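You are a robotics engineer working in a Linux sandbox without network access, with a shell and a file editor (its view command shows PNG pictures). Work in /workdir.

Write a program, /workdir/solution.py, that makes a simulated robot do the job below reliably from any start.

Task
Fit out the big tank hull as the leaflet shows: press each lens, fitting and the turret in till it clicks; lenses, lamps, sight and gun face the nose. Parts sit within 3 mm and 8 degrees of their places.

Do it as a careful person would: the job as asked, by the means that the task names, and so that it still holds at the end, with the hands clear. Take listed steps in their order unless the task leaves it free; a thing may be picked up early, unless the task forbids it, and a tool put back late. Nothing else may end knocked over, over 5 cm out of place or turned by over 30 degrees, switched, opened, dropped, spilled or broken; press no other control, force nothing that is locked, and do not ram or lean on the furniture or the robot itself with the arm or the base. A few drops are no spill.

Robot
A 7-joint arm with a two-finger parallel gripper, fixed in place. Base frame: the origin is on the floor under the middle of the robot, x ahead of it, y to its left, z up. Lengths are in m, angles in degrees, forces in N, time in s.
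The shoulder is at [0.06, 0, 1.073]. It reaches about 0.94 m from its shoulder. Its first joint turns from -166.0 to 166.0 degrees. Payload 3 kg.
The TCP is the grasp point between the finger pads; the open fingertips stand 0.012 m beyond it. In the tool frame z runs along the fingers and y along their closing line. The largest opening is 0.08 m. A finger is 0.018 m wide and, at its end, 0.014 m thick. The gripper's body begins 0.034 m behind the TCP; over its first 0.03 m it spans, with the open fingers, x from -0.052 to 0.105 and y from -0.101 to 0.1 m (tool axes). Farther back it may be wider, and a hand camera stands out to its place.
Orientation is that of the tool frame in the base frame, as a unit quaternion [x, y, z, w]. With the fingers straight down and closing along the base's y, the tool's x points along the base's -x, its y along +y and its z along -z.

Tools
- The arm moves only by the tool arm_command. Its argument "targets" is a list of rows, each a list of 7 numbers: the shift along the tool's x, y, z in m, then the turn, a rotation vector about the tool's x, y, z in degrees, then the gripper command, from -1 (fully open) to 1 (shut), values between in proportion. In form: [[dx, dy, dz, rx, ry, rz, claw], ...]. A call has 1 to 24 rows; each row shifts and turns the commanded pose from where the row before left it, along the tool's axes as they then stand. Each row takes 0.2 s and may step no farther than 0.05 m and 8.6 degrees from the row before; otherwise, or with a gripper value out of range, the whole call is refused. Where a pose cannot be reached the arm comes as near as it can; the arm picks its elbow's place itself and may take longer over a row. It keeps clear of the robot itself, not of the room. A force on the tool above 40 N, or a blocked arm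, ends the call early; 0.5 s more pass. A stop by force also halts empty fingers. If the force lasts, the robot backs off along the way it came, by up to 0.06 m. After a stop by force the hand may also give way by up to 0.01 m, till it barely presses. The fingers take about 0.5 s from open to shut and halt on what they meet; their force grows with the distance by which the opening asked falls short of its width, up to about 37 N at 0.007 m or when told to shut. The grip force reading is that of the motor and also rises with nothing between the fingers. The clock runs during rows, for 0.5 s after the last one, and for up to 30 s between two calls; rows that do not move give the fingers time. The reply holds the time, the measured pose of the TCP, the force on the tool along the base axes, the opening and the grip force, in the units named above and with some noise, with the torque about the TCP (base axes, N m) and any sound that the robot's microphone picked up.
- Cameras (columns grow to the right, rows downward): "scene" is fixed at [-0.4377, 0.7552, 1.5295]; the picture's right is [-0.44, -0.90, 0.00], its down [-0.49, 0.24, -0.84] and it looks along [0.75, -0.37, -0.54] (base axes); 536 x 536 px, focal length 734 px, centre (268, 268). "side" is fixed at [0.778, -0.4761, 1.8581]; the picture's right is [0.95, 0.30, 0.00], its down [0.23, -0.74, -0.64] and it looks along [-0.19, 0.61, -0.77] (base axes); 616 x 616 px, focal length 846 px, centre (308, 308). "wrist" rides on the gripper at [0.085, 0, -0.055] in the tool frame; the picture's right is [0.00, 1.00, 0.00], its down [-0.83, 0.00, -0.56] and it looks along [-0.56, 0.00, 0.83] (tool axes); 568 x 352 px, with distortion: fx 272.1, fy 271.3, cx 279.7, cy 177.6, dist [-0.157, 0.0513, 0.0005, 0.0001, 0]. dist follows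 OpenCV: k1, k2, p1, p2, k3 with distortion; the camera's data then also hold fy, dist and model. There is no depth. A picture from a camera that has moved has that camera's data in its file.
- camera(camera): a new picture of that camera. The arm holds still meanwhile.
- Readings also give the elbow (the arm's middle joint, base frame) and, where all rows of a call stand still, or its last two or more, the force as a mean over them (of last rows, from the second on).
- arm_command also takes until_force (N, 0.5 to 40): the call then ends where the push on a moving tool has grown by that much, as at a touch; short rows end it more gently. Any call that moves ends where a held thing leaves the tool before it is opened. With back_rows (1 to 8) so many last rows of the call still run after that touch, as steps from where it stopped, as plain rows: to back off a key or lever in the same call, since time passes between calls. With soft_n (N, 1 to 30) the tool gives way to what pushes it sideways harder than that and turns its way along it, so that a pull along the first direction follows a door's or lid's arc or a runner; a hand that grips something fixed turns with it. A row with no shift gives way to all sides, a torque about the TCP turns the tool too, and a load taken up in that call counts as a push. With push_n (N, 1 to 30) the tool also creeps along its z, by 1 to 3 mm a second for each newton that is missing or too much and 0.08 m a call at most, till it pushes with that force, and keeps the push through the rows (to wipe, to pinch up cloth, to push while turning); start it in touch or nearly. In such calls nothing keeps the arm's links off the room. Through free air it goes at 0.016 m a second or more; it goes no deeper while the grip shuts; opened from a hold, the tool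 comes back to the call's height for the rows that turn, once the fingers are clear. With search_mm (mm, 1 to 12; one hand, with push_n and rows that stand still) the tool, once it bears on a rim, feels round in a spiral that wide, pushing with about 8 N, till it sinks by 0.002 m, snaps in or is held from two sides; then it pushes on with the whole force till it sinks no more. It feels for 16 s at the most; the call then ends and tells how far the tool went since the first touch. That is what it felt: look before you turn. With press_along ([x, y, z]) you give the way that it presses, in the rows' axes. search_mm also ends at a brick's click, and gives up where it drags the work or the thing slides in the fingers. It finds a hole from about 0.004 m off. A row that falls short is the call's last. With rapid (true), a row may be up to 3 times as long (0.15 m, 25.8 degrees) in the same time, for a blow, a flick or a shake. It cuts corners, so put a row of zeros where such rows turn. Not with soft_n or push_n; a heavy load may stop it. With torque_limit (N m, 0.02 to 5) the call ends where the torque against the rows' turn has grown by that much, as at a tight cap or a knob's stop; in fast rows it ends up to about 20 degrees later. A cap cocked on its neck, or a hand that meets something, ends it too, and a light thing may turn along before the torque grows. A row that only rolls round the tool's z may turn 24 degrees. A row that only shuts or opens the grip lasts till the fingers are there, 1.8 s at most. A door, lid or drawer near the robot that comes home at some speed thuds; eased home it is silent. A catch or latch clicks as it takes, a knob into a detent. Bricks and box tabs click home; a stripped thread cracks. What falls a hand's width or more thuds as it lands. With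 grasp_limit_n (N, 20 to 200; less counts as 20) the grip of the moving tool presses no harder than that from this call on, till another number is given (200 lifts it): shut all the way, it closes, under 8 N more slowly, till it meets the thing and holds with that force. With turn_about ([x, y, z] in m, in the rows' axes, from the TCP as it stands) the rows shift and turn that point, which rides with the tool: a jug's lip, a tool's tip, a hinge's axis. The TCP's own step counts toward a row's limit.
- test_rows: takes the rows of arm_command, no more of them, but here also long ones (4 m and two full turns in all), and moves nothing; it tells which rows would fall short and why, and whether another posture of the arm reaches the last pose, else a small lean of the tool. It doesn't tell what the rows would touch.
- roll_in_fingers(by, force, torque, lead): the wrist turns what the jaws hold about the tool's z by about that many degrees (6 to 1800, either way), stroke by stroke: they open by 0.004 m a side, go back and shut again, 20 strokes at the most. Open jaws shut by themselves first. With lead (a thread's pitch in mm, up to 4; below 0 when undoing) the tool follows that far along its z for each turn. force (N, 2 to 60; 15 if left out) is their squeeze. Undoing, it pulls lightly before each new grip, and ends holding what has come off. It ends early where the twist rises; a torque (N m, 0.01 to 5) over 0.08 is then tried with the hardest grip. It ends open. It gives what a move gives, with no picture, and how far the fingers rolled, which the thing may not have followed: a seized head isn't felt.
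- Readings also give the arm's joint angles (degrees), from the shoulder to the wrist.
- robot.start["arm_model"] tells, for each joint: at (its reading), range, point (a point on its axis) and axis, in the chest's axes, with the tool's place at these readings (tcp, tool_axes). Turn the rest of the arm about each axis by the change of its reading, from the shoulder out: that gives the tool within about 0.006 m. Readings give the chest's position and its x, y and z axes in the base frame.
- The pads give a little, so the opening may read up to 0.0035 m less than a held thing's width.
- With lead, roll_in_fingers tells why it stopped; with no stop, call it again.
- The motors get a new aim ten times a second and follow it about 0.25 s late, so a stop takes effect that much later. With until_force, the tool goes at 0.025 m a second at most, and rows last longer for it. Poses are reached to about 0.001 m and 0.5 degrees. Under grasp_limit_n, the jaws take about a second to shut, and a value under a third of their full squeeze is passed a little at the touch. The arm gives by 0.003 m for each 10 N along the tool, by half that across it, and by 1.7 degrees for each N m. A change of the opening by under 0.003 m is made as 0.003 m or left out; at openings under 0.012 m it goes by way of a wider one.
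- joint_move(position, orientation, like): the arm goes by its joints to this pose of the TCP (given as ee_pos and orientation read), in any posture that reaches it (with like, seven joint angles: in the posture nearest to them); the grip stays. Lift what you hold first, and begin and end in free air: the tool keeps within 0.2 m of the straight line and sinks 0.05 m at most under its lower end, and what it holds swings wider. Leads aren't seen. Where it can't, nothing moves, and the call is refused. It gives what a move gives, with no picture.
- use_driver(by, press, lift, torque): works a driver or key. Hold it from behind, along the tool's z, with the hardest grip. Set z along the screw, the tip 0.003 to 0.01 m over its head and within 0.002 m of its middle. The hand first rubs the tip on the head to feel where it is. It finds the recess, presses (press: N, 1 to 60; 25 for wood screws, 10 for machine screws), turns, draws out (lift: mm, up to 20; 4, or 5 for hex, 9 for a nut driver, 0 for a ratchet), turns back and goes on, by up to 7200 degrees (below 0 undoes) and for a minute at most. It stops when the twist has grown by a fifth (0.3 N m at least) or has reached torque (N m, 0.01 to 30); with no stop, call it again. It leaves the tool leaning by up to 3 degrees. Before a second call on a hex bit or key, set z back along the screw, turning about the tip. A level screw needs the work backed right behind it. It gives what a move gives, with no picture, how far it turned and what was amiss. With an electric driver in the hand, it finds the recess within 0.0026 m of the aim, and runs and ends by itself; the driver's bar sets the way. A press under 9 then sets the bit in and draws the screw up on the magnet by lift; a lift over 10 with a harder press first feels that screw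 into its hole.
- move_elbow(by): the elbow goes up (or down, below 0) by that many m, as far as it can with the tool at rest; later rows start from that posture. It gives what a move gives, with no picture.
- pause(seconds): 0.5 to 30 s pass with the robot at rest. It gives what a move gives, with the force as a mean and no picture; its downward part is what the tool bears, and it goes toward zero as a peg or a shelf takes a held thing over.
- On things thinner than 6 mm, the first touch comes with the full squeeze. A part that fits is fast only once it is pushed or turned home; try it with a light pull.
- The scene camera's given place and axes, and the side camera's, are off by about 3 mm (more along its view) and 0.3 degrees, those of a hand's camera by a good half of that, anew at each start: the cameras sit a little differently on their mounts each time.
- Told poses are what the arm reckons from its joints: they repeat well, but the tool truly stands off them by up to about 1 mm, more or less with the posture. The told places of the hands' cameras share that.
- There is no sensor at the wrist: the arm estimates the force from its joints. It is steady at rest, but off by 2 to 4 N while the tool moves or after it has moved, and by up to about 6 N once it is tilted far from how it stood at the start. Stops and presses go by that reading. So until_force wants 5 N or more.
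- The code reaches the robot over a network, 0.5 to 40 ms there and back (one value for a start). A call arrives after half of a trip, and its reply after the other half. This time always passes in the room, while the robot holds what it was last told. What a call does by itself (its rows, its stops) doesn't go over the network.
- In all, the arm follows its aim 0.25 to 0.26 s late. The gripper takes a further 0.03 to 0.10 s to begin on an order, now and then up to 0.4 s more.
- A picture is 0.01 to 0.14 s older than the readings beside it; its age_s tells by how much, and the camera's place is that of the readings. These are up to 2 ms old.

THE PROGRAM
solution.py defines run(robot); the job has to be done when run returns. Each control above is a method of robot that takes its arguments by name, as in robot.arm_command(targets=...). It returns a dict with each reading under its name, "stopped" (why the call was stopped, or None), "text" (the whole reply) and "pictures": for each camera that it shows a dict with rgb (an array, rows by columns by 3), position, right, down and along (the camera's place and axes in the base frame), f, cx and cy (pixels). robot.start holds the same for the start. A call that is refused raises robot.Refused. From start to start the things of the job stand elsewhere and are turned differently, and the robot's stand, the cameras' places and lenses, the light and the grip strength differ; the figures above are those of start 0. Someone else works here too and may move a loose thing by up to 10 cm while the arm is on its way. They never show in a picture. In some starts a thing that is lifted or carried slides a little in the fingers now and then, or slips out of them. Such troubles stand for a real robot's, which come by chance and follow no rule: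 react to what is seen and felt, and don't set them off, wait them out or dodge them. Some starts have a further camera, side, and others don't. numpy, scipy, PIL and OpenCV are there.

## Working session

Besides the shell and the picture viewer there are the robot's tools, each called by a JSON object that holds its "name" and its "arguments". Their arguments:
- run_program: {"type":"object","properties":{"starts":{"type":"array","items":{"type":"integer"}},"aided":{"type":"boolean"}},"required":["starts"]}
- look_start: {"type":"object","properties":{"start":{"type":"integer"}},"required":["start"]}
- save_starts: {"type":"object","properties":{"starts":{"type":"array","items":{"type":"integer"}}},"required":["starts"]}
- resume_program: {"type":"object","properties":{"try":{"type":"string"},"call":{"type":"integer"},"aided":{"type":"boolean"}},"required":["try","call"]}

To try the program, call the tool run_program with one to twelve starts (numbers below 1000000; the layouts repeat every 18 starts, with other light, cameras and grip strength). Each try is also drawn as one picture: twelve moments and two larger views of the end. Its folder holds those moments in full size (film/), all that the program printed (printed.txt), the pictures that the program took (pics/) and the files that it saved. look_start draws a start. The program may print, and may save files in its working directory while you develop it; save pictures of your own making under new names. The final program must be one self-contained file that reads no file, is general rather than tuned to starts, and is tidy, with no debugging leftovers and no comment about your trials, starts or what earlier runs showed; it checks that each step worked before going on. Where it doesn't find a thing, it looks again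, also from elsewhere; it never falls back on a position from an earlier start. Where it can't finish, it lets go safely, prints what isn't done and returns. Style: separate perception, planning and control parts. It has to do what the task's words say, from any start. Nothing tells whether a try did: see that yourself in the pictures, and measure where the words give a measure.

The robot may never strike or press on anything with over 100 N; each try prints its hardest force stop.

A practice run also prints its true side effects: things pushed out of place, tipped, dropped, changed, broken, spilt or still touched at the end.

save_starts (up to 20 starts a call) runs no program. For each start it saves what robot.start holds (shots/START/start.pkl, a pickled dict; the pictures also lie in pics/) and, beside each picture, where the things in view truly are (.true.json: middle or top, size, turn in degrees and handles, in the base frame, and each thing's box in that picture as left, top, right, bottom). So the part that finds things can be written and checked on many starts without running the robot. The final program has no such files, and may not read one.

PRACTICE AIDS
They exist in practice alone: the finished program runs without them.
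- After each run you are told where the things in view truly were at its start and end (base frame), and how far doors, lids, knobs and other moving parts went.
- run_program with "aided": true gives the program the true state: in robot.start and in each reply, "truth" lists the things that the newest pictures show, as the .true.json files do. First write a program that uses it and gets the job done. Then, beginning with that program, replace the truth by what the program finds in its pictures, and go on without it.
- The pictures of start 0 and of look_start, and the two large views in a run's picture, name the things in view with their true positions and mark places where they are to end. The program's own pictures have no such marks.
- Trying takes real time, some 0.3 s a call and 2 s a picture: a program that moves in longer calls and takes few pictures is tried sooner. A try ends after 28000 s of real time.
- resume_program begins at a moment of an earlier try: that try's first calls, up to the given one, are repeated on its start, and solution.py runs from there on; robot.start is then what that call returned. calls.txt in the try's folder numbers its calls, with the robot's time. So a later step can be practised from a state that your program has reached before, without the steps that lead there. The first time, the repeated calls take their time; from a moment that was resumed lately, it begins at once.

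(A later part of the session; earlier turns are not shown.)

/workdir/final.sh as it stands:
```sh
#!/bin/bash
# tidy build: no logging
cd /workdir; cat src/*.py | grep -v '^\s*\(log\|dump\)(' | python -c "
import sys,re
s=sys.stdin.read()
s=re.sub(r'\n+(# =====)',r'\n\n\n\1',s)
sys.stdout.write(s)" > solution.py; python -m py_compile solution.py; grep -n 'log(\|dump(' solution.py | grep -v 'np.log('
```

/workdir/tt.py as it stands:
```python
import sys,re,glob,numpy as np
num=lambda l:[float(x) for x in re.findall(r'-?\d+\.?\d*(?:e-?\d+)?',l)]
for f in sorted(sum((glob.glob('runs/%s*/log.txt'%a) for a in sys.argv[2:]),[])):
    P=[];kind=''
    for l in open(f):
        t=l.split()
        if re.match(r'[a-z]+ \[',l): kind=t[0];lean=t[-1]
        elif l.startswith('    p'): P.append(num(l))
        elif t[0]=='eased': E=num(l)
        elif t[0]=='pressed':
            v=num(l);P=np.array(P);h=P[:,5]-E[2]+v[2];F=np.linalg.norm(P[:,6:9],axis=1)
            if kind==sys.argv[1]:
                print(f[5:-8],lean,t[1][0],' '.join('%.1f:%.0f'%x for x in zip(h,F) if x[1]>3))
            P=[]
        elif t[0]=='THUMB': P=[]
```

{"name": "run_program", "arguments": {"starts": [140,141,142,143,144,145,146,147,148,149,150,151]}}

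```text
start 140: the program ran to its end; ended at 346 s after 339 calls; force stops 0; side effects: none; picture: runs/034_start140/film.png
truly, at the start (base frame, m): big tank hull middle [0.633, 0.341, 0.769], turned -44.0 degrees; foil lens block middle [0.486, 0.441, 0.752], turned -26.0 degrees; foil lens block middle [0.675, 0.126, 0.752], turned -52.0 degrees; model headlamp middle [0.421, 0.478, 0.753], turned -38.0 degrees; model headlamp middle [0.717, 0.083, 0.753], turned -36.0 degrees; big stowage locker middle [0.526, 0.51, 0.752], turned -27.0 degrees; big stowage locker middle [0.722, 0.178, 0.752], turned -50.0 degrees; engine grille middle [0.452, 0.552, 0.752], turned -35.0 degrees; engine grille middle [0.782, 0.224, 0.752], turned -42.0 degrees; model fuel drum middle [0.564, 0.587, 0.756], turned -24.0 degrees; model fuel drum middle [0.832, 0.27, 0.756], turned -51.0 degrees; big gun turret middle [0.85, 0.135, 0.767], turned -46.0 degrees; foil gun sight middle [0.759, 0.034, 0.753], turned -51.0 degrees; round cupola middle [0.494, 0.626, 0.751], turned -30.0 degrees; blue kitting tray middle [0.489, 0.537, 0.747], turned -30.0 degrees
truly, at the end (base frame, m): big tank hull middle [0.632, 0.34, 0.769], turned -44.0 degrees; foil lens block middle [0.573, 0.317, 0.8], turned -44.0 degrees; foil lens block middle [0.61, 0.281, 0.8], turned -44.0 degrees; model headlamp middle [0.539, 0.311, 0.8], turned -44.0 degrees; model headlamp middle [0.605, 0.247, 0.8], turned -44.0 degrees; big stowage locker middle [0.594, 0.374, 0.801], turned -44.0 degrees; big stowage locker middle [0.666, 0.304, 0.801], turned -44.0 degrees; engine grille middle [0.656, 0.397, 0.8], turned -44.0 degrees; engine grille middle [0.688, 0.366,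 0.8], turned -44.0 degrees; model fuel drum middle [0.689, 0.429, 0.797], turned -44.0 degrees; model fuel drum middle [0.719, 0.399, 0.797], turned -44.0 degrees; big gun turret middle [0.591, 0.299, 0.804], turned -44.0 degrees; foil gun sight middle [0.61, 0.334, 0.827], turned -44.0 degrees; round cupola middle [0.643, 0.336, 0.825], turned -39.0 degrees; blue kitting tray middle [0.489, 0.537, 0.747], turned -30.0 degrees; leaflet middle [0.776, 0.599, 0.883], turned -44.0 degrees
All parts have clicked home.

start 141: the program ran to its end; ended at 410 s after 362 calls; force stops 0; side effects: none; picture: runs/034_start141/film.png
truly, at the start (base frame, m): big tank hull middle [0.616, 0.327, 0.769], turned 136.0 degrees; foil lens block middle [0.457, 0.421, 0.752], turned -20.0 degrees; foil lens block middle [0.665, 0.169, 0.752], turned -47.0 degrees; model headlamp middle [0.388, 0.451, 0.753], turned -32.0 degrees; model headlamp middle [0.711, 0.13, 0.753], turned -31.0 degrees; big stowage locker middle [0.489, 0.494, 0.752], turned -21.0 degrees; big stowage locker middle [0.707, 0.226, 0.752], turned -45.0 degrees; engine grille middle [0.412, 0.528, 0.752], turned -29.0 degrees; engine grille middle [0.762, 0.277, 0.752], turned -37.0 degrees; model fuel drum middle [0.519, 0.574, 0.756], turned -18.0 degrees; model fuel drum middle [0.808, 0.328, 0.756], turned -46.0 degrees; big gun turret middle [0.838, 0.195, 0.767], turned -41.0 degrees; foil gun sight middle [0.758, 0.086, 0.753], turned -46.0 degrees; round cupola middle [0.446, 0.606, 0.751], turned -24.0 degrees; blue kitting tray middle [0.45, 0.517, 0.747], turned -24.0 degrees
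truly, at the end (base frame, m): big tank hull middle [0.616, 0.327, 0.769], turned 135.0 degrees; foil lens block middle [0.638, 0.386, 0.8], turned 135.0 degrees; foil lens block middle [0.675, 0.35, 0.8], turned 135.0 degrees; model headlamp middle [0.644, 0.42, 0.8], turned 135.0 degrees; model headlamp middle [0.709, 0.356, 0.8], turned 135.0 degrees; big stowage locker middle [0.582, 0.363, 0.801], turned -45.0 degrees; big stowage locker middle [0.654, 0.293, 0.801], turned -45.0 degrees; engine grille middle [0.56, 0.301, 0.8], turned -44.0 degrees; engine grille middle [0.591, 0.27, 0.8], turned -45.0 degrees; model fuel drum middle [0.529, 0.268, 0.797], turned -44.0 degrees; model fuel drum middle [0.559, 0.238, 0.797], turned -44.0 degrees; big gun turret middle [0.657, 0.368, 0.804], turned 136.0 degrees; foil gun sight middle [0.638, 0.333, 0.827], turned 136.0 degrees; round cupola middle [0.605, 0.331, 0.825], turned -21.0 degrees; blue kitting tray middle [0.783, 0.207, 0.747], turned -41.0 degrees; leaflet middle [0.809, 0.57, 0.883], turned -45.0 degrees
Setback: the grille has slid in the fingers
All parts have clicked home.

start 142: the program ran to its end; ended at 352 s after 341 calls; force stops 0; side effects: none; picture: runs/034_start142/film.png
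truly, at the start (base frame, m): big tank hull middle [0.612, 0.26, 0.769], turned -46.0 degrees; foil lens block middle [0.455, 0.37, 0.752], turned -34.0 degrees; foil lens block middle [0.658, 0.0, 0.752], turned -47.0 degrees; model headlamp middle [0.396, 0.417, 0.753], turned -46.0 degrees; model headlamp middle [0.704, -0.039, 0.753], turned -31.0 degrees; big stowage locker middle [0.505, 0.433, 0.752], turned -35.0 degrees; big stowage locker middle [0.7, 0.056, 0.752], turned -45.0 degrees; engine grille middle [0.438, 0.486, 0.752], turned -43.0 degrees; engine grille middle [0.755, 0.108, 0.752], turned -37.0 degrees; model fuel drum middle [0.554, 0.503, 0.756], turned -32.0 degrees; model fuel drum middle [0.801, 0.158, 0.756], turned -46.0 degrees; big gun turret middle [0.831, 0.025, 0.767], turned -41.0 degrees; foil gun sight middle [0.751, -0.084, 0.753], turned -46.0 degrees; round cupola middle [0.491, 0.552, 0.751], turned -38.0 degrees; blue kitting tray middle [0.776, 0.037, 0.747], turned -41.0 degrees
truly, at the end (base frame, m): big tank hull middle [0.611, 0.258, 0.769], turned -47.0 degrees; foil lens block middle [0.551, 0.237, 0.8], turned -47.0 degrees; foil lens block middle [0.586, 0.2, 0.8], turned -47.0 degrees; model headlamp middle [0.516, 0.233, 0.8], turned -46.0 degrees; model headlamp middle [0.58, 0.166, 0.8], turned -46.0 degrees; big stowage locker middle [0.575, 0.294, 0.801], turned -47.0 degrees; big stowage locker middle [0.644, 0.221, 0.801], turned -46.0 degrees; engine grille middle [0.638, 0.314, 0.8], turned -47.0 degrees; engine grille middle [0.668, 0.282, 0.8], turned -47.0 degrees; model fuel drum middle [0.671, 0.345, 0.797], turned -46.0 degrees; model fuel drum middle [0.7, 0.314, 0.797], turned -47.0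 degrees; big gun turret middle [0.568, 0.219, 0.804], turned -47.0 degrees; foil gun sight middle [0.589, 0.253, 0.827], turned -46.0 degrees; round cupola middle [0.621, 0.253, 0.825], turned -47.0 degrees; blue kitting tray middle [0.473, 0.465, 0.747], turned -38.0 degrees; leaflet middle [0.902, 0.291, 0.883], turned -46.0 degrees
All parts have clicked home.

start 143: the program ran to its end; ended at 411 s after 375 calls; force stops 0; side effects: none; picture: runs/034_start143/film.png
truly, at the start (base frame, m): big tank hull middle [0.623, 0.342, 0.769], turned -41.0 degrees; foil lens block middle [0.444, 0.389, 0.752], turned -45.0 degrees; foil lens block middle [0.68, 0.156, 0.752], turned -45.0 degrees; model headlamp middle [0.395, 0.446, 0.753], turned -57.0 degrees; model headlamp middle [0.726, 0.118, 0.753], turned -29.0 degrees; big stowage locker middle [0.504, 0.441, 0.752], turned -46.0 degrees; big stowage locker middle [0.72, 0.214, 0.752], turned -43.0 degrees; engine grille middle [0.449, 0.505, 0.752], turned -54.0 degrees; engine grille middle [0.774, 0.267, 0.752], turned -35.0 degrees; model fuel drum middle [0.565, 0.5, 0.756], turned -43.0 degrees; model fuel drum middle [0.818, 0.318, 0.756], turned -44.0 degrees; big gun turret middle [0.852, 0.186, 0.767], turned -39.0 degrees; foil gun sight middle [0.775, 0.075, 0.753], turned -44.0 degrees; round cupola middle [0.513, 0.561, 0.751], turned -49.0 degrees
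truly, at the end (base frame, m): big tank hull middle [0.622, 0.342, 0.769], turned -41.0 degrees; foil lens block middle [0.565, 0.316, 0.8], turned -41.0 degrees; foil lens block middle [0.604, 0.282, 0.8], turned -41.0 degrees; model headlamp middle [0.531, 0.308, 0.8], turned -41.0 degrees; model headlamp middle [0.6, 0.247, 0.8], turned -42.0 degrees; big stowage locker middle [0.583, 0.374, 0.801], turned 139.0 degrees; big stowage locker middle [0.659, 0.308, 0.801], turned -41.0 degrees; engine grille middle [0.644, 0.4, 0.8], turned -41.0 degrees; engine grille middle [0.677, 0.371, 0.8], turned -41.0 degrees; model fuel drum middle [0.674, 0.434, 0.797], turned 139.0 degrees; model fuel drum middle [0.706, 0.406, 0.797], turned -41.0 degrees; big gun turret middle [0.585, 0.299, 0.804], turned -41.0 degrees; foil gun sight middle [0.601, 0.335, 0.827], turned -41.0 degrees; round cupola middle [0.634, 0.339, 0.825], turned -46.0 degrees; blue kitting tray middle [0.479, 0.478, 0.747], turned -49.0 degrees; blue kitting tray middle [0.797, 0.197, 0.747], turned -39.0 degrees
Setback: a move was stopped: stopped in row 5: the held thing left the tool; the commanded pose is now the measured one
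All parts have clicked home.

start 144: the program ran to its end; ended at 386 s after 354 calls; force stops 0; side effects: none; picture: runs/034_start144/film.png
truly, at the start (base frame, m): big tank hull middle [0.57, 0.363, 0.769], turned -37.0 degrees; foil lens block middle [0.358, 0.473, 0.752], turned -61.0 degrees; foil lens block middle [0.647, 0.147, 0.752], turned -51.0 degrees; model headlamp middle [0.326, 0.541, 0.753], turned -73.0 degrees; model headlamp middle [0.69, 0.105, 0.753], turned -35.0 degrees; big stowage locker middle [0.43, 0.507, 0.752], turned -62.0 degrees; big stowage locker middle [0.693, 0.2, 0.752], turned -49.0 degrees; engine grille middle [0.394, 0.584, 0.752], turned -70.0 degrees; engine grille middle [0.751, 0.248, 0.752], turned -41.0 degrees; model fuel drum middle [0.505, 0.548, 0.756], turned -59.0 degrees; model fuel drum middle [0.8, 0.295, 0.756], turned -50.0 degrees; big gun turret middle [0.822, 0.16, 0.767], turned -45.0 degrees; foil gun sight middle [0.734, 0.057, 0.753], turned -50.0 degrees; round cupola middle [0.471, 0.621, 0.751], turned -65.0 degrees; blue kitting tray middle [0.767, 0.176, 0.747], turned -45.0 degrees
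truly, at the end (base frame, m): big tank hull middle [0.57, 0.363, 0.769], turned -37.0 degrees; foil lens block middle [0.514, 0.332, 0.8], turned -36.0 degrees; foil lens block middle [0.556, 0.301, 0.8], turned -37.0 degrees; model headlamp middle [0.482, 0.322, 0.8], turned -37.0 degrees; model headlamp middle [0.555, 0.267, 0.8], turned -37.0 degrees; big stowage locker middle [0.529, 0.392, 0.801], turned -37.0 degrees; big stowage locker middle [0.609, 0.331, 0.801], turned -37.0 degrees; engine grille middle [0.588, 0.422, 0.8], turned -37.0 degrees; engine grille middle [0.623, 0.396, 0.8], turned -37.0 degrees; model fuel drum middle [0.616, 0.458, 0.797], turned 143.0 degrees; model fuel drum middle [0.649, 0.432, 0.797], turned -37.0 degrees; big gun turret middle [0.535, 0.317, 0.804], turned -37.0 degrees; foil gun sight middle [0.55, 0.354, 0.827], turned -37.0 degrees; round cupola middle [0.582, 0.36, 0.825], turned -70.0 degrees; blue kitting tray middle [0.415, 0.55, 0.747], turned -65.0 degrees; leaflet middle [0.794, 0.554, 0.883], turned -46.0 degrees
Setback: the drum has slid in the fingers
All parts have clicked home.

start 145: the program ran to its end; ended at 404 s after 362 calls; force stops 0; side effects: none; picture: runs/034_start145/film.png
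truly, at the start (base frame, m): big tank hull middle [0.606, 0.281, 0.769], turned 131.0 degrees; foil lens block middle [0.457, 0.378, 0.752], turned -45.0 degrees; foil lens block middle [0.647, 0.105, 0.752], turned -48.0 degrees; model headlamp middle [0.408, 0.434, 0.753], turned -57.0 degrees; model headlamp middle [0.691, 0.065, 0.753], turned -32.0 degrees; big stowage locker middle [0.517, 0.431, 0.752], turned -46.0 degrees; big stowage locker middle [0.69, 0.161, 0.752], turned -46.0 degrees; engine grille middle [0.461, 0.495, 0.752], turned -54.0 degrees; engine grille middle [0.746, 0.211, 0.752], turned -38.0 degrees; model fuel drum middle [0.578, 0.491, 0.756], turned -43.0 degrees; model fuel drum middle [0.792, 0.26, 0.756], turned -47.0 degrees; big gun turret middle [0.82, 0.127, 0.767], turned -42.0 degrees; foil gun sight middle [0.738, 0.02, 0.753], turned -47.0 degrees; round cupola middle [0.525, 0.551, 0.751], turned -49.0 degrees; blue kitting tray middle [0.765, 0.14, 0.747], turned -42.0 degrees
truly, at the end (base frame, m): big tank hull middle [0.607, 0.282, 0.769], turned 130.0 degrees; foil lens block middle [0.634, 0.339, 0.8], turned 131.0 degrees; foil lens block middle [0.668, 0.3, 0.8], turned 131.0 degrees; model headlamp middle [0.642, 0.373, 0.8], turned 131.0 degrees; model headlamp middle [0.702, 0.303, 0.8], turned 130.0 degrees; big stowage locker middle [0.576, 0.321, 0.801], turned -50.0 degrees; big stowage locker middle [0.641, 0.245, 0.801], turned -50.0 degrees; engine grille middle [0.548, 0.261, 0.8], turned -50.0 degrees; engine grille middle [0.577, 0.227, 0.8], turned -50.0 degrees; model fuel drum middle [0.515, 0.231, 0.797], turned 130.0 degrees; model fuel drum middle [0.542, 0.199, 0.797], turned -50.0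 degrees; big gun turret middle [0.651, 0.319, 0.804], turned 130.0 degrees; foil gun sight middle [0.629, 0.286, 0.827], turned 131.0 degrees; round cupola middle [0.596, 0.287, 0.825], turned -58.0 degrees; blue kitting tray middle [0.765, 0.14, 0.747], turned -42.0 degrees; leaflet middle [0.871, 0.426, 0.883], turned -43.0 degrees
Setback: the drum has slid in the fingers
All parts have clicked home.

start 146: the program ran to its end; ended at 350 s after 342 calls; force stops 0; side effects: none; picture: runs/034_start146/film.png
truly, at the start (base frame, m): big tank hull middle [0.26, 0.603, 0.769], turned 10.0 degrees; foil lens block middle [0.071, 0.523, 0.752], turned 5.0 degrees; foil lens block middle [0.46, 0.489, 0.752], turned 0.0 degrees; model headlamp middle [-0.004, 0.521, 0.753], turned -7.0 degrees; model headlamp middle [0.52, 0.495, 0.753], turned 16.0 degrees; big stowage locker middle [0.069, 0.603, 0.752], turned 4.0 degrees; big stowage locker middle [0.448, 0.558, 0.752], turned 2.0 degrees; engine grille middle [-0.016, 0.601, 0.752], turned -4.0 degrees; engine grille middle [0.449, 0.633, 0.752], turned 10.0 degrees; model fuel drum middle [0.062, 0.688, 0.756], turned 7.0 degrees; model fuel drum middle [0.444, 0.701, 0.756], turned 1.0 degrees; big gun turret middle [0.562, 0.631, 0.767], turned 6.0 degrees; foil gun sight middle [0.585, 0.498, 0.753], turned 1.0 degrees; round cupola middle [-0.018, 0.686, 0.751], turned 1.0 degrees; blue kitting tray middle [0.024, 0.607, 0.747], turned 1.0 degrees
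truly, at the end (base frame, m): big tank hull middle [0.259, 0.603, 0.769], turned 11.0 degrees; foil lens block middle [0.244, 0.541, 0.8], turned 11.0 degrees; foil lens block middle [0.295, 0.551, 0.8], turned 11.0 degrees; model headlamp middle [0.23, 0.51, 0.8], turned 10.0 degrees; model headlamp middle [0.32, 0.527, 0.8], turned 11.0 degrees; big stowage locker middle [0.21, 0.592, 0.801], turned 10.0 degrees; big stowage locker middle [0.309, 0.61, 0.801], turned 10.0 degrees; engine grille middle [0.227, 0.656, 0.8], turned 11.0 degrees; engine grille middle [0.27, 0.664, 0.8], turned 10.0 degrees; model fuel drum middle [0.22, 0.7, 0.797], turned 10.0 degrees; model fuel drum middle [0.261, 0.708, 0.797], turned 11.0 degrees; big gun turret middle [0.27, 0.546, 0.804], turned 11.0 degrees; foil gun sight middle [0.252, 0.582, 0.827], turned 10.0 degrees; round cupola middle [0.269, 0.609, 0.825], turned -37.0 degrees; leaflet middle [0.235, 0.857, 0.883], turned 2.0 degrees; blue kitting tray middle [0.024, 0.607, 0.747], turned 1.0 degrees
All parts have clicked home.

start 147: the program ran to its end; ended at 352 s after 336 calls; force stops 0; side effects: none; picture: runs/034_start147/film.png
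truly, at the start (base frame, m): big tank hull middle [0.609, 0.222, 0.769], turned -47.0 degrees; foil lens block middle [0.364, 0.304, 0.752], turned -40.0 degrees; foil lens block middle [0.663, 0.001, 0.752], turned -43.0 degrees; model headlamp middle [0.31, 0.356, 0.753], turned -52.0 degrees; model headlamp middle [0.711, -0.035, 0.753], turned -27.0 degrees; big stowage locker middle [0.42, 0.361, 0.752], turned -41.0 degrees; big stowage locker middle [0.702, 0.06, 0.752], turned -41.0 degrees; engine grille middle [0.359, 0.42, 0.752], turned -49.0 degrees; engine grille middle [0.753, 0.115, 0.752], turned -33.0 degrees; model fuel drum middle [0.475, 0.425, 0.756], turned -38.0 degrees; model fuel drum middle [0.796, 0.168, 0.756], turned -42.0 degrees; big gun turret middle [0.835, 0.037, 0.767], turned -37.0 degrees; foil gun sight middle [0.762, -0.077, 0.753], turned -42.0 degrees; round cupola middle [0.418, 0.481, 0.751], turned -44.0 degrees; blue kitting tray middle [0.779, 0.046, 0.747], turned -37.0 degrees
truly, at the end (base frame, m): big tank hull middle [0.609, 0.222, 0.769], turned -47.0 degrees; foil lens block middle [0.549, 0.202, 0.8], turned -47.0 degrees; foil lens block middle [0.584, 0.164, 0.8], turned -46.0 degrees; model headlamp middle [0.515, 0.197, 0.8], turned -47.0 degrees; model headlamp middle [0.578, 0.13, 0.8], turned -47.0 degrees; big stowage locker middle [0.573, 0.258, 0.801], turned -47.0 degrees; big stowage locker middle [0.642, 0.184, 0.801], turned -47.0 degrees; engine grille middle [0.636, 0.278, 0.8], turned -47.0 degrees; engine grille middle [0.666, 0.246, 0.8], turned -47.0 degrees; model fuel drum middle [0.67, 0.308, 0.797], turned -47.0 degrees; model fuel drum middle [0.698, 0.278, 0.797], turned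 -47.0 degrees; big gun turret middle [0.567, 0.183, 0.804], turned -47.0 degrees; foil gun sight middle [0.587, 0.217, 0.827], turned -46.0 degrees; round cupola middle [0.62, 0.217, 0.825], turned -42.0 degrees; leaflet middle [0.773, 0.438, 0.883], turned -42.0 degrees; blue kitting tray middle [0.779, 0.046, 0.747], turned -37.0 degrees
All parts have clicked home.

start 148: the program ran to its end; ended at 471 s after 406 calls; force stops 0; side effects: none; picture: runs/034_start148/film.png
truly, at the start (base frame, m): big tank hull middle [0.663, 0.305, 0.769], turned 124.0 degrees; foil lens block middle [0.452, 0.383, 0.752], turned -53.0 degrees; foil lens block middle [0.718, 0.12, 0.752], turned -46.0 degrees; model headlamp middle [0.411, 0.446, 0.753], turned -65.0 degrees; model headlamp middle [0.764, 0.081, 0.753], turned -30.0 degrees; big stowage locker middle [0.519, 0.427, 0.752], turned -54.0 degrees; big stowage locker middle [0.76, 0.177, 0.752], turned -44.0 degrees; engine grille middle [0.472, 0.498, 0.752], turned -62.0 degrees; engine grille middle [0.814, 0.229, 0.752], turned -36.0 degrees; model fuel drum middle [0.587, 0.477, 0.756], turned -51.0 degrees; model fuel drum middle [0.859, 0.28, 0.756], turned -45.0 degrees; big gun turret middle [0.891, 0.147, 0.767], turned -40.0 degrees; foil gun sight middle [0.812, 0.037, 0.753], turned -45.0 degrees; round cupola middle [0.543, 0.544, 0.751], turned -57.0 degrees; blue kitting tray middle [0.498, 0.467, 0.747], turned -57.0 degrees
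truly, at the end (base frame, m): big tank hull middle [0.663, 0.306, 0.769], turned 124.0 degrees; foil lens block middle [0.696, 0.36, 0.8], turned 124.0 degrees; foil lens block middle [0.725, 0.317, 0.8], turned 124.0 degrees; model headlamp middle [0.708, 0.392, 0.8], turned 125.0 degrees; model headlamp middle [0.76, 0.316, 0.8], turned 124.0 degrees; big stowage locker middle [0.636, 0.349, 0.801], turned -56.0 degrees; big stowage locker middle [0.692, 0.265, 0.801], turned -56.0 degrees; engine grille middle [0.602, 0.292, 0.8], turned -56.0 degrees; engine grille middle [0.627, 0.255, 0.8], turned -55.0 degrees; model fuel drum middle [0.565, 0.266, 0.797], turned 124.0 degrees; model fuel drum middle [0.589, 0.231, 0.797], turned -56.0 degrees; big gun turret middle [0.71, 0.338, 0.804], turned 124.0 degrees; foil gun sight middle [0.685, 0.308, 0.827], turned 123.0 degrees; round cupola middle [0.653, 0.313, 0.825], turned -69.0 degrees; leaflet middle [0.871, 0.485, 0.883], turned -43.0 degrees; blue kitting tray middle [0.836, 0.159, 0.747], turned -40.0 degrees
Setback: the drum has slid in the fingers
Setback: the turret has slid in the fingers
All parts have clicked home.

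start 149: the program ran to its end; ended at 364 s after 351 calls; force stops 0; side effects: none; picture: runs/034_start149/film.png
truly, at the start (base frame, m): big tank hull middle [0.321, 0.624, 0.769], turned 5.0 degrees; foil lens block middle [0.163, 0.49, 0.752], turned 13.0 degrees; foil lens block middle [0.493, 0.509, 0.752], turned -13.0 degrees; model headlamp middle [0.089, 0.478, 0.753], turned 1.0 degrees; model headlamp middle [0.553, 0.502, 0.753], turned 3.0 degrees; big stowage locker middle [0.15, 0.569, 0.752], turned 12.0 degrees; big stowage locker middle [0.496, 0.579, 0.752], turned -11.0 degrees; engine grille middle [0.066, 0.555, 0.752], turned 4.0 degrees; engine grille middle [0.513, 0.653, 0.752], turned -3.0 degrees; model fuel drum middle [0.131, 0.652, 0.756], turned 15.0 degrees; model fuel drum middle [0.523, 0.72, 0.756], turned -12.0 degrees; big gun turret middle [0.623, 0.627, 0.767], turned -7.0 degrees; foil gun sight middle [0.617, 0.491, 0.753], turned -12.0 degrees; round cupola middle [0.052, 0.639, 0.751], turned 9.0 degrees
truly, at the end (base frame, m): big tank hull middle [0.322, 0.623, 0.769], turned 5.0 degrees; foil lens block middle [0.3, 0.563, 0.8], turned 5.0 degrees; foil lens block middle [0.352, 0.567, 0.8], turned 4.0 degrees; model headlamp middle [0.282, 0.534, 0.8], turned 5.0 degrees; model headlamp middle [0.374, 0.541, 0.8], turned 5.0 degrees; big stowage locker middle [0.272, 0.617, 0.801], turned 4.0 degrees; big stowage locker middle [0.372, 0.625, 0.801], turned 5.0 degrees; engine grille middle [0.295, 0.679, 0.8], turned 4.0 degrees; engine grille middle [0.339, 0.682, 0.8], turned 5.0 degrees; model fuel drum middle [0.293, 0.724, 0.797], turned 4.0 degrees; model fuel drum middle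 [0.334, 0.727, 0.797], turned 6.0 degrees; big gun turret middle [0.326, 0.565, 0.804], turned 4.0 degrees; foil gun sight middle [0.312, 0.603, 0.827], turned 4.0 degrees; round cupola middle [0.332, 0.628, 0.825], turned -37.0 degrees; leaflet middle [0.297, 0.865, 0.883], turned 2.0 degrees; blue kitting tray middle [0.104, 0.567, 0.747], turned 9.0 degrees
All parts have clicked home.

start 150: the program ran to its end; ended at 401 s after 369 calls; force stops 0; side effects: none; picture: runs/034_start150/film.png
truly, at the start (base frame, m): big tank hull middle [0.635, -0.21, 0.769], turned -79.0 degrees; foil lens block middle [0.591, 0.0, 0.752], turned -80.0 degrees; foil lens block middle [0.522, -0.38, 0.752], turned -97.0 degrees; model headlamp middle [0.583, 0.075, 0.753], turned -92.0 degrees; model headlamp middle [0.521, -0.44, 0.753], turned -81.0 degrees; big stowage locker middle [0.67, 0.009, 0.752], turned -81.0 degrees; big stowage locker middle [0.592, -0.376, 0.752], turned -95.0 degrees; engine grille middle [0.662, 0.093, 0.752], turned -89.0 degrees; engine grille middle [0.667, -0.384, 0.752], turned -87.0 degrees; model fuel drum middle [0.754, 0.022, 0.756], turned -78.0 degrees; model fuel drum middle [0.735, -0.387, 0.756], turned -96.0 degrees; big gun turret middle [0.653, -0.496, 0.767], turned -91.0 degrees; foil gun sight middle [0.518, -0.505, 0.753], turned -96.0 degrees; round cupola middle [0.746, 0.102, 0.751], turned -84.0 degrees; blue kitting tray middle [0.626, -0.446, 0.747], turned -91.0 degrees
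truly, at the end (base frame, m): big tank hull middle [0.635, -0.21, 0.769], turned -80.0 degrees; foil lens block middle [0.574, -0.195, 0.8], turned -79.0 degrees; foil lens block middle [0.583, -0.246, 0.8], turned -80.0 degrees; model headlamp middle [0.542, -0.18, 0.8], turned -79.0 degrees; model headlamp middle [0.559, -0.271, 0.8], turned -80.0 degrees; big stowage locker middle [0.624, -0.161, 0.801], turned -80.0 degrees; big stowage locker middle [0.643, -0.26, 0.801], turned -80.0 degrees; engine grille middle [0.688, -0.178, 0.8], turned -80.0 degrees; engine grille middle [0.696, -0.221, 0.8], turned -80.0 degrees; model fuel drum middle [0.733, -0.171, 0.797], turned 101.0 degrees; model fuel drum middle [0.741, -0.212, 0.797], turned -80.0 degrees; big gun turret middle [0.579, -0.221, 0.804], turned -79.0 degrees; foil gun sight middle [0.614, -0.203, 0.827], turned -79.0 degrees; round cupola middle [0.642, -0.22, 0.825], turned -99.0 degrees; blue kitting tray middle [0.626, -0.446, 0.747], turned -91.0 degrees; leaflet middle [0.921, -0.186, 0.883], turned -90.0 degrees
Setback: the grille has slid in the fingers
Setback: the grille has slid in the fingers
All parts have clicked home.

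start 151: the program ran to its end; ended at 368 s after 363 calls; force stops 0; side effects: none; picture: runs/034_start151/film.png
truly, at the start (base frame, m): big tank hull middle [0.654, 0.384, 0.769], turned -51.0 degrees; foil lens block middle [0.454, 0.45, 0.752], turned -24.0 degrees; foil lens block middle [0.718, 0.153, 0.752], turned -52.0 degrees; model headlamp middle [0.388, 0.485, 0.753], turned -36.0 degrees; model headlamp middle [0.76, 0.109, 0.753], turned -36.0 degrees; big stowage locker middle [0.492, 0.52, 0.752], turned -25.0 degrees; big stowage locker middle [0.765, 0.205, 0.752], turned -50.0 degrees; engine grille middle [0.417, 0.56, 0.752], turned -33.0 degrees; engine grille middle [0.825, 0.251, 0.752], turned -42.0 degrees; model fuel drum middle [0.527, 0.598, 0.756], turned -22.0 degrees; model fuel drum middle [0.875, 0.297, 0.756], turned -51.0 degrees; big gun turret middle [0.893, 0.162, 0.767], turned -46.0 degrees; foil gun sight middle [0.803, 0.061, 0.753], turned -51.0 degrees; round cupola middle [0.457, 0.635, 0.751], turned -28.0 degrees
truly, at the end (base frame, m): big tank hull middle [0.652, 0.383, 0.769], turned -52.0 degrees; foil lens block middle [0.59, 0.367, 0.8], turned -52.0 degrees; foil lens block middle [0.623, 0.326, 0.8], turned -52.0 degrees; model headlamp middle [0.556, 0.365, 0.8], turned -51.0 degrees; model headlamp middle [0.613, 0.293, 0.8], turned -52.0 degrees; big stowage locker middle [0.619, 0.421, 0.801], turned -52.0 degrees; big stowage locker middle [0.681, 0.342, 0.801], turned -52.0 degrees; engine grille middle [0.684, 0.436, 0.8], turned -52.0 degrees; engine grille middle [0.711, 0.401, 0.8], turned -52.0 degrees; model fuel drum middle [0.719, 0.463, 0.797], turned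 -52.0 degrees; model fuel drum middle [0.745, 0.43, 0.797], turned -51.0 degrees; big gun turret middle [0.607, 0.347, 0.804], turned -52.0 degrees; foil gun sight middle [0.63, 0.379, 0.827], turned -51.0 degrees; round cupola middle [0.662, 0.377, 0.825], turned -34.0 degrees; leaflet middle [0.824, 0.545, 0.883], turned -47.0 degrees; blue kitting tray middle [0.455, 0.546, 0.747], turned -28.0 degrees
All parts have clicked home.
```

```bash
cd /workdir; python summ.py 034; ls runs/034_start143; python tt.py turret 034
```

```text
start140 z741.2
start141 z741.3 | gri inhand [0.486, -5.0, 0.583] | gri SETBACK the grille has slid in the fingers
start142 z741.3
start143 z741.1 | tur ! stopped in row 5: the held thing left the tool; the commanded pose i | tur SETBACK a move was stopped: stopped in row 5: the held thing left the  | tur LOST at [847.4 249.1 800.5] | I tur T 0.76 z1.000 | tur staging
start144 z740.6 | dru inhand [0.256, -5.0, 0.495] | dru SETBACK the drum has slid in the fingers
start145 z741.4 | gri T F20 (-0.2 0.0 -1.7) | dru inhand [0.202, -8.0, 0.469] | dru SETBACK the drum has slid in the fingers
start146 z741.9
start147 z741.2
start148 z741.6 | dru F F14 (0.1 0.0 2.1) | dru inhand [0.317, -4.0, 0.54] | dru SETBACK the drum has slid in the fingers | tur staging | tur inhand [0.367, 3.0, 0.515] | tur SETBACK the turret has slid in the fingers
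start149 z741.8 | gri hull 0.716 264 [-2.8 1.3 0.3] z 742.4 | dru hull 0.631 198 [2.2 -0.9 -0.2] z 742.1 | dru hull 0.621 198 [2.2 -0.9 -0.2] z 742.1 | tur staging | sig T F16 (-0.3 1.8 -0.2)
start150 z742.1 | gri inhand [0.603, -4.0, 0.729] | gri SETBACK the grille has slid in the fingers | gri inhand [0.63, -3.0, 0.708] | gri SETBACK the grille has slid in the fingers
start151 z740.7 | dru hull 0.617 196 [-0.112 0.569 -0.474] z 741.0 | tur staging
calls.txt
dump.pkl
film
film.png
log.txt
pics
printed.txt
solution.py
034_start140 26) T 0.1:7 0.1:9 0.1:11 0.0:13 -0.1:17 -0.8:18
034_start141 26) T 0.3:5 0.2:9 0.1:13 0.1:15 -0.0:19 -0.1:21 -0.5:23
034_start142 14) T 8.3:4 1.1:7 1.0:9 1.0:13 0.9:14 0.8:17 0.7:19 0.0:21
034_start143 0) T 1.2:5 0.9:9 0.8:12 0.6:13 0.3:15 0.2:16 -0.1:20
034_start144 14) T 8.3:4 0.9:4 0.9:6 0.8:10 0.7:12 0.3:16 -0.2:18
034_start145 14) T 2.0:3 0.8:4 0.7:9 0.6:12 0.6:14 0.5:18 -0.4:19
034_start146 26) T 6.8:4 5.5:4 3.5:4 1.2:3 1.1:5 1.1:7 1.0:11 1.0:12 0.9:16 0.8:19 -0.2:21
034_start147 14) T 1.1:4 1.1:5 1.0:9 0.9:11 0.8:15 0.2:16 -0.2:20
034_start148 0) T 5.3:4 2.0:3 0.8:3 0.8:6 0.7:9 0.7:11 0.6:14 0.6:17 0.3:19 -0.4:19
034_start149 0) T 0.8:4 0.9:7 0.9:10 0.8:12 0.5:15 0.1:16 -0.4:18
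034_start150 14) T 3.8:3 1.0:3 0.9:7 0.9:9 0.8:14 0.8:15 -0.4:17
034_start151 0) T 0.7:4 0.6:6 0.6:8 0.5:10 0.4:14 -0.1:15 -0.4:17
```

View /workdir/runs/034_start143/film.png

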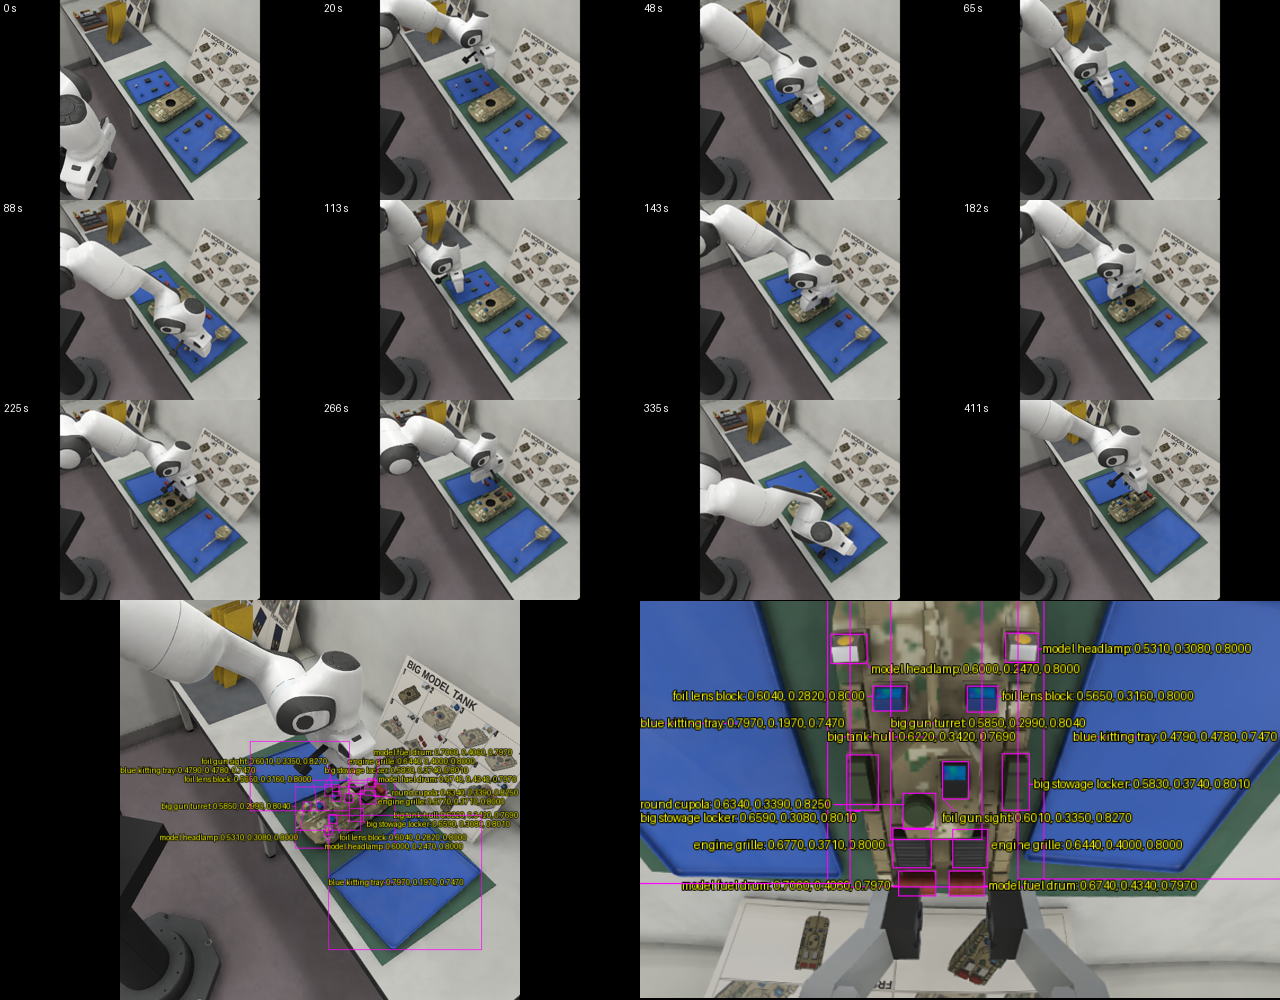

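```bash
cd /workdir && cp -r src src_034b && ./final.sh; cat src/25_colours.py; wc -l solution.py; awk 'length>120' solution.py | wc -l; python -m pyflakes solution.py 2>&1 | head; grep -n "open(\|pickle\|truth\|start[0-9]\|trial\|print(" solution.py
python - <<'E'
import ast,re,collections
s=open('/workdir/solution.py').read()
t=ast.parse(s)
names=collections.Counter(re.findall(r'[A-Za-z_]\w*',s))
for n in ast.walk(t):
    if isinstance(n,(ast.FunctionDef,ast.ClassDef)) and names[n.name]<2: print('unused def',n.name)
    if isinstance(n,ast.Name) and isinstance(n.ctx,ast.Store) and names[n.id]<2 and n.id!='_': print('unused name',n.id,n.lineno)
    if isinstance(n,ast.Attribute) and isinstance(n.ctx,ast.Store) and names[n.attr]<2: print('unused attr',n.attr,n.lineno)
for f in ast.walk(t):
    if isinstance(f,ast.FunctionDef):
        st={x.id for x in ast.walk(f) if isinstance(x,ast.Name) and isinstance(x.ctx,ast.Store)}|{a.arg for a in f.args.args}
        ld={x.id for x in ast.walk(f) if isinstance(x,ast.Name) and isinstance(x.ctx,ast.Load)}
        u=st-ld-{'_','self'}
        if u: print('unused local',f.name,u)
E
```

```text
# ================================================== perception: colours and painted models

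# For each material: logarithms of red/green, blue/green and lightness against the fingers' grey, then their spreads.
MATERIALS = {
    "tray": ((-0.36, 0.56, -0.40), (0.12, 0.12, 0.35)),
    "navy": ((-0.55, 0.65, -1.20), (0.25, 0.22, 0.22)),
    "foil": ((-1.20, 0.25, -0.50), (0.20, 0.30, 0.35)),
    "mat": ((-0.30, -0.18, -0.80), (0.06, 0.06, 0.50)),
    "olive": ((-0.13, -0.28, -0.95), (0.06, 0.09, 0.50)),
    "tan": ((0.09, -0.26, -0.40), (0.05, 0.08, 0.50)),
    "dark": ((0.02, -0.03, -1.45), (0.09, 0.10, 0.50)),
    "shade": ((-0.12, 0.22, -1.40), (0.12, 0.15, 0.35)),
    "white": ((0.01, -0.03, 0.15), (0.06, 0.07, 0.30)),
    "yellow": ((0.20, -0.75, 0.00), (0.10, 0.20, 0.30)),
    "red": ((0.72, -0.10, -0.80), (0.20, 0.20, 0.50)),
    "other": ((0.00, 0.00, -0.50), (0.60, 0.60, 1.20))}


def log_colour(rgb):
    red, green, blue = np.moveaxis(np.maximum(rgb, 0.0) + 4.0, -1, 0)
    return np.stack([np.log(red / green), np.log(blue / green), np.log((red + green + blue) / 3)], axis=-1)


def reference_grey(picture):
    """The fingers' grey: seen directly by the hand camera, else judged from the white of table and walls."""
    if picture.tool is None:
        colours = log_colour(picture.rgb[::4, ::4]).reshape(-1, 3)
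        return np.median(colours[colours[:, 2] >= np.percentile(colours[:, 2], 75)], axis=0) - [0.01, -0.03, 0.35]
    spots = [(10 * MM, side * (picture.opening / 2 + y * MM), z * MM)
             for side in (1, -1) for y, z in ((16, -16), (18, -20), (19, -24))]
    return log_colour(np.median(picture.colours(picture.project(apply(picture.tool, spots))), axis=0))


class Paint:
    """For each pixel of a picture, how likely it shows each material."""

    def __init__(self, picture):
        self.picture = picture
        colour = log_colour(cv2.GaussianBlur(picture.rgb, (0, 0), 0.6)) - reference_grey(picture)
        colour[..., 0] = np.maximum(colour[..., 0], -1.2)
        odds = np.stack([np.exp(-0.5 * (((colour - mean) / spread) ** 2).sum(axis=-1)) / np.prod(spread) + 1e-12
                         for mean, spread in MATERIALS.values()])
        self.shares = dict(zip(MATERIALS, (odds / odds.sum(axis=0)).astype(np.float32)))
        self.open_view = picture.open_view()

    def of(self, materials):
        return sum((self.shares[name] for name in materials.split()), np.float32(0)) * self.open_view

    def at(self, materials, points):
        """The materials' share where the points show; zero outside the picture."""
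        pixels = self.picture.project(points)
        columns, rows = np.moveaxis(np.clip(np.rint(pixels).astype(int), 0, self.picture.size - 1), -1, 0)
        return self.of(materials)[rows, columns] * self.picture.inside(pixels, 0)


class Patch:
    """A square of the picture round a point, coarsely sampled, on which a painted model is tried out."""

    SLACK, MARK_WEIGHT = 10, 2.0

    def __init__(self, paint, kind, point):
        self.picture, self.kind = paint.picture, kind
        self.cells = int(2.3 * kind.radius / kind.grain) + 8
        self.middle = self.picture.project(point)
        around = self.picture.project(point + kind.grain * np.concatenate([np.eye(3), -np.eye(3)]))
        self.cell = np.linalg.norm(around - self.middle, axis=1).max()
        side = self.cells + 2 * self.SLACK
        warp = np.column_stack([self.cell * np.eye(2), self.middle - self.cell * (side - 1) / 2])

        def sample(image):
            soft = cv2.GaussianBlur(image, (0, 0), 0.4 * self.cell) if self.cell > 1.5 else image
            return cv2.warpAffine(soft, warp, (side, side), flags=cv2.INTER_LINEAR | cv2.WARP_INVERSE_MAP)

        own, maybe, seen = sample(paint.of(kind.own)), sample(paint.of(kind.maybe)), sample(paint.open_view)
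        mark = sample(paint.of(kind.mark[0])) if kind.mark else np.zeros_like(own)
        self.gains = np.dstack([own + 0.1 * maybe, mark])
        self.costs = np.dstack([seen - 0.8 * maybe, seen, np.maximum(own, sample(paint.of("dark shade"))), mark])

    def _draw(self, pose, shapes):
        mask = np.zeros((2 * self.cells, 2 * self.cells), np.uint8)
        for corners in shapes:
            cells = (self.picture.project(apply(pose, corners)) - self.middle) / self.cell
            outline = cv2.convexHull(np.rint(16 * (2 * cells + self.cells - 0.5)).astype(np.int32))
            cv2.fillConvexPoly(mask, outline, 255, shift=4)
        return cv2.resize(mask, None, fx=0.5, fy=0.5, interpolation=cv2.INTER_AREA).astype(np.float32) / 255

    def overlaps(self, pose):
        """How well the posed model covers its materials, and nothing else (0 to 1), for each shift in cells."""
        body, mark = self._draw(pose, self.kind.solids), self._draw(pose, [])
        if self.kind.mark_facing(pose, self.picture.eye) > 0:
            mark = np.minimum(self._draw(pose, [self.kind.mark[1]]), body)
        near = cv2.dilate(body, np.ones((11, 11)))
        plain, marked = body - mark, self.MARK_WEIGHT * mark
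        ring, unmarked = near - cv2.dilate(body, np.ones((3, 3))), self.MARK_WEIGHT * near - marked
        gain = cv2.matchTemplate(self.gains, np.dstack([plain, marked]), cv2.TM_CCORR)
        cost = cv2.matchTemplate(self.costs, np.dstack([plain, marked, ring, unmarked]), cv2.TM_CCORR)
        return gain / np.maximum(cost, 0.5 * (plain + marked).sum() + 1e-6)

    def best_shift(self, pose):
        """The best overlap, and the pose shifted to it on its level."""
        overlaps = self.overlaps(pose)
        row, column = np.unravel_index(overlaps.argmax(), overlaps.shape)
        centre = apply(pose, self.kind.centre)
        pixel = self.picture.project(centre) + self.cell * (np.array([column, row]) - self.SLACK)
        return float(overlaps.max()), shifted(pose, self.picture.on_level(pixel, centre[2]) - centre)


def overlap(paint, kind, pose):
    """How well the kind, at this pose, matches the picture's colours."""
    near = slice(Patch.SLACK - 1, Patch.SLACK + 2)
    return float(Patch(paint, kind, apply(pose, kind.centre)).overlaps(pose)[near, near].max())
2154 solution.py
0
python3.13: No module named pyflakes
2111:                print("Setback:", setback)
2123:                print("Setback:", setback)
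2145:        print("Not fitted: " + ", ".join(undone) if undone else "All parts have clicked home.")
unused def __post_init__
```

```bash
cd /workdir && cp solution.py final_035.py && md5sum solution.py
```

```text
f5cecb324c0d6e90e55cbe900887df23  solution.py
```

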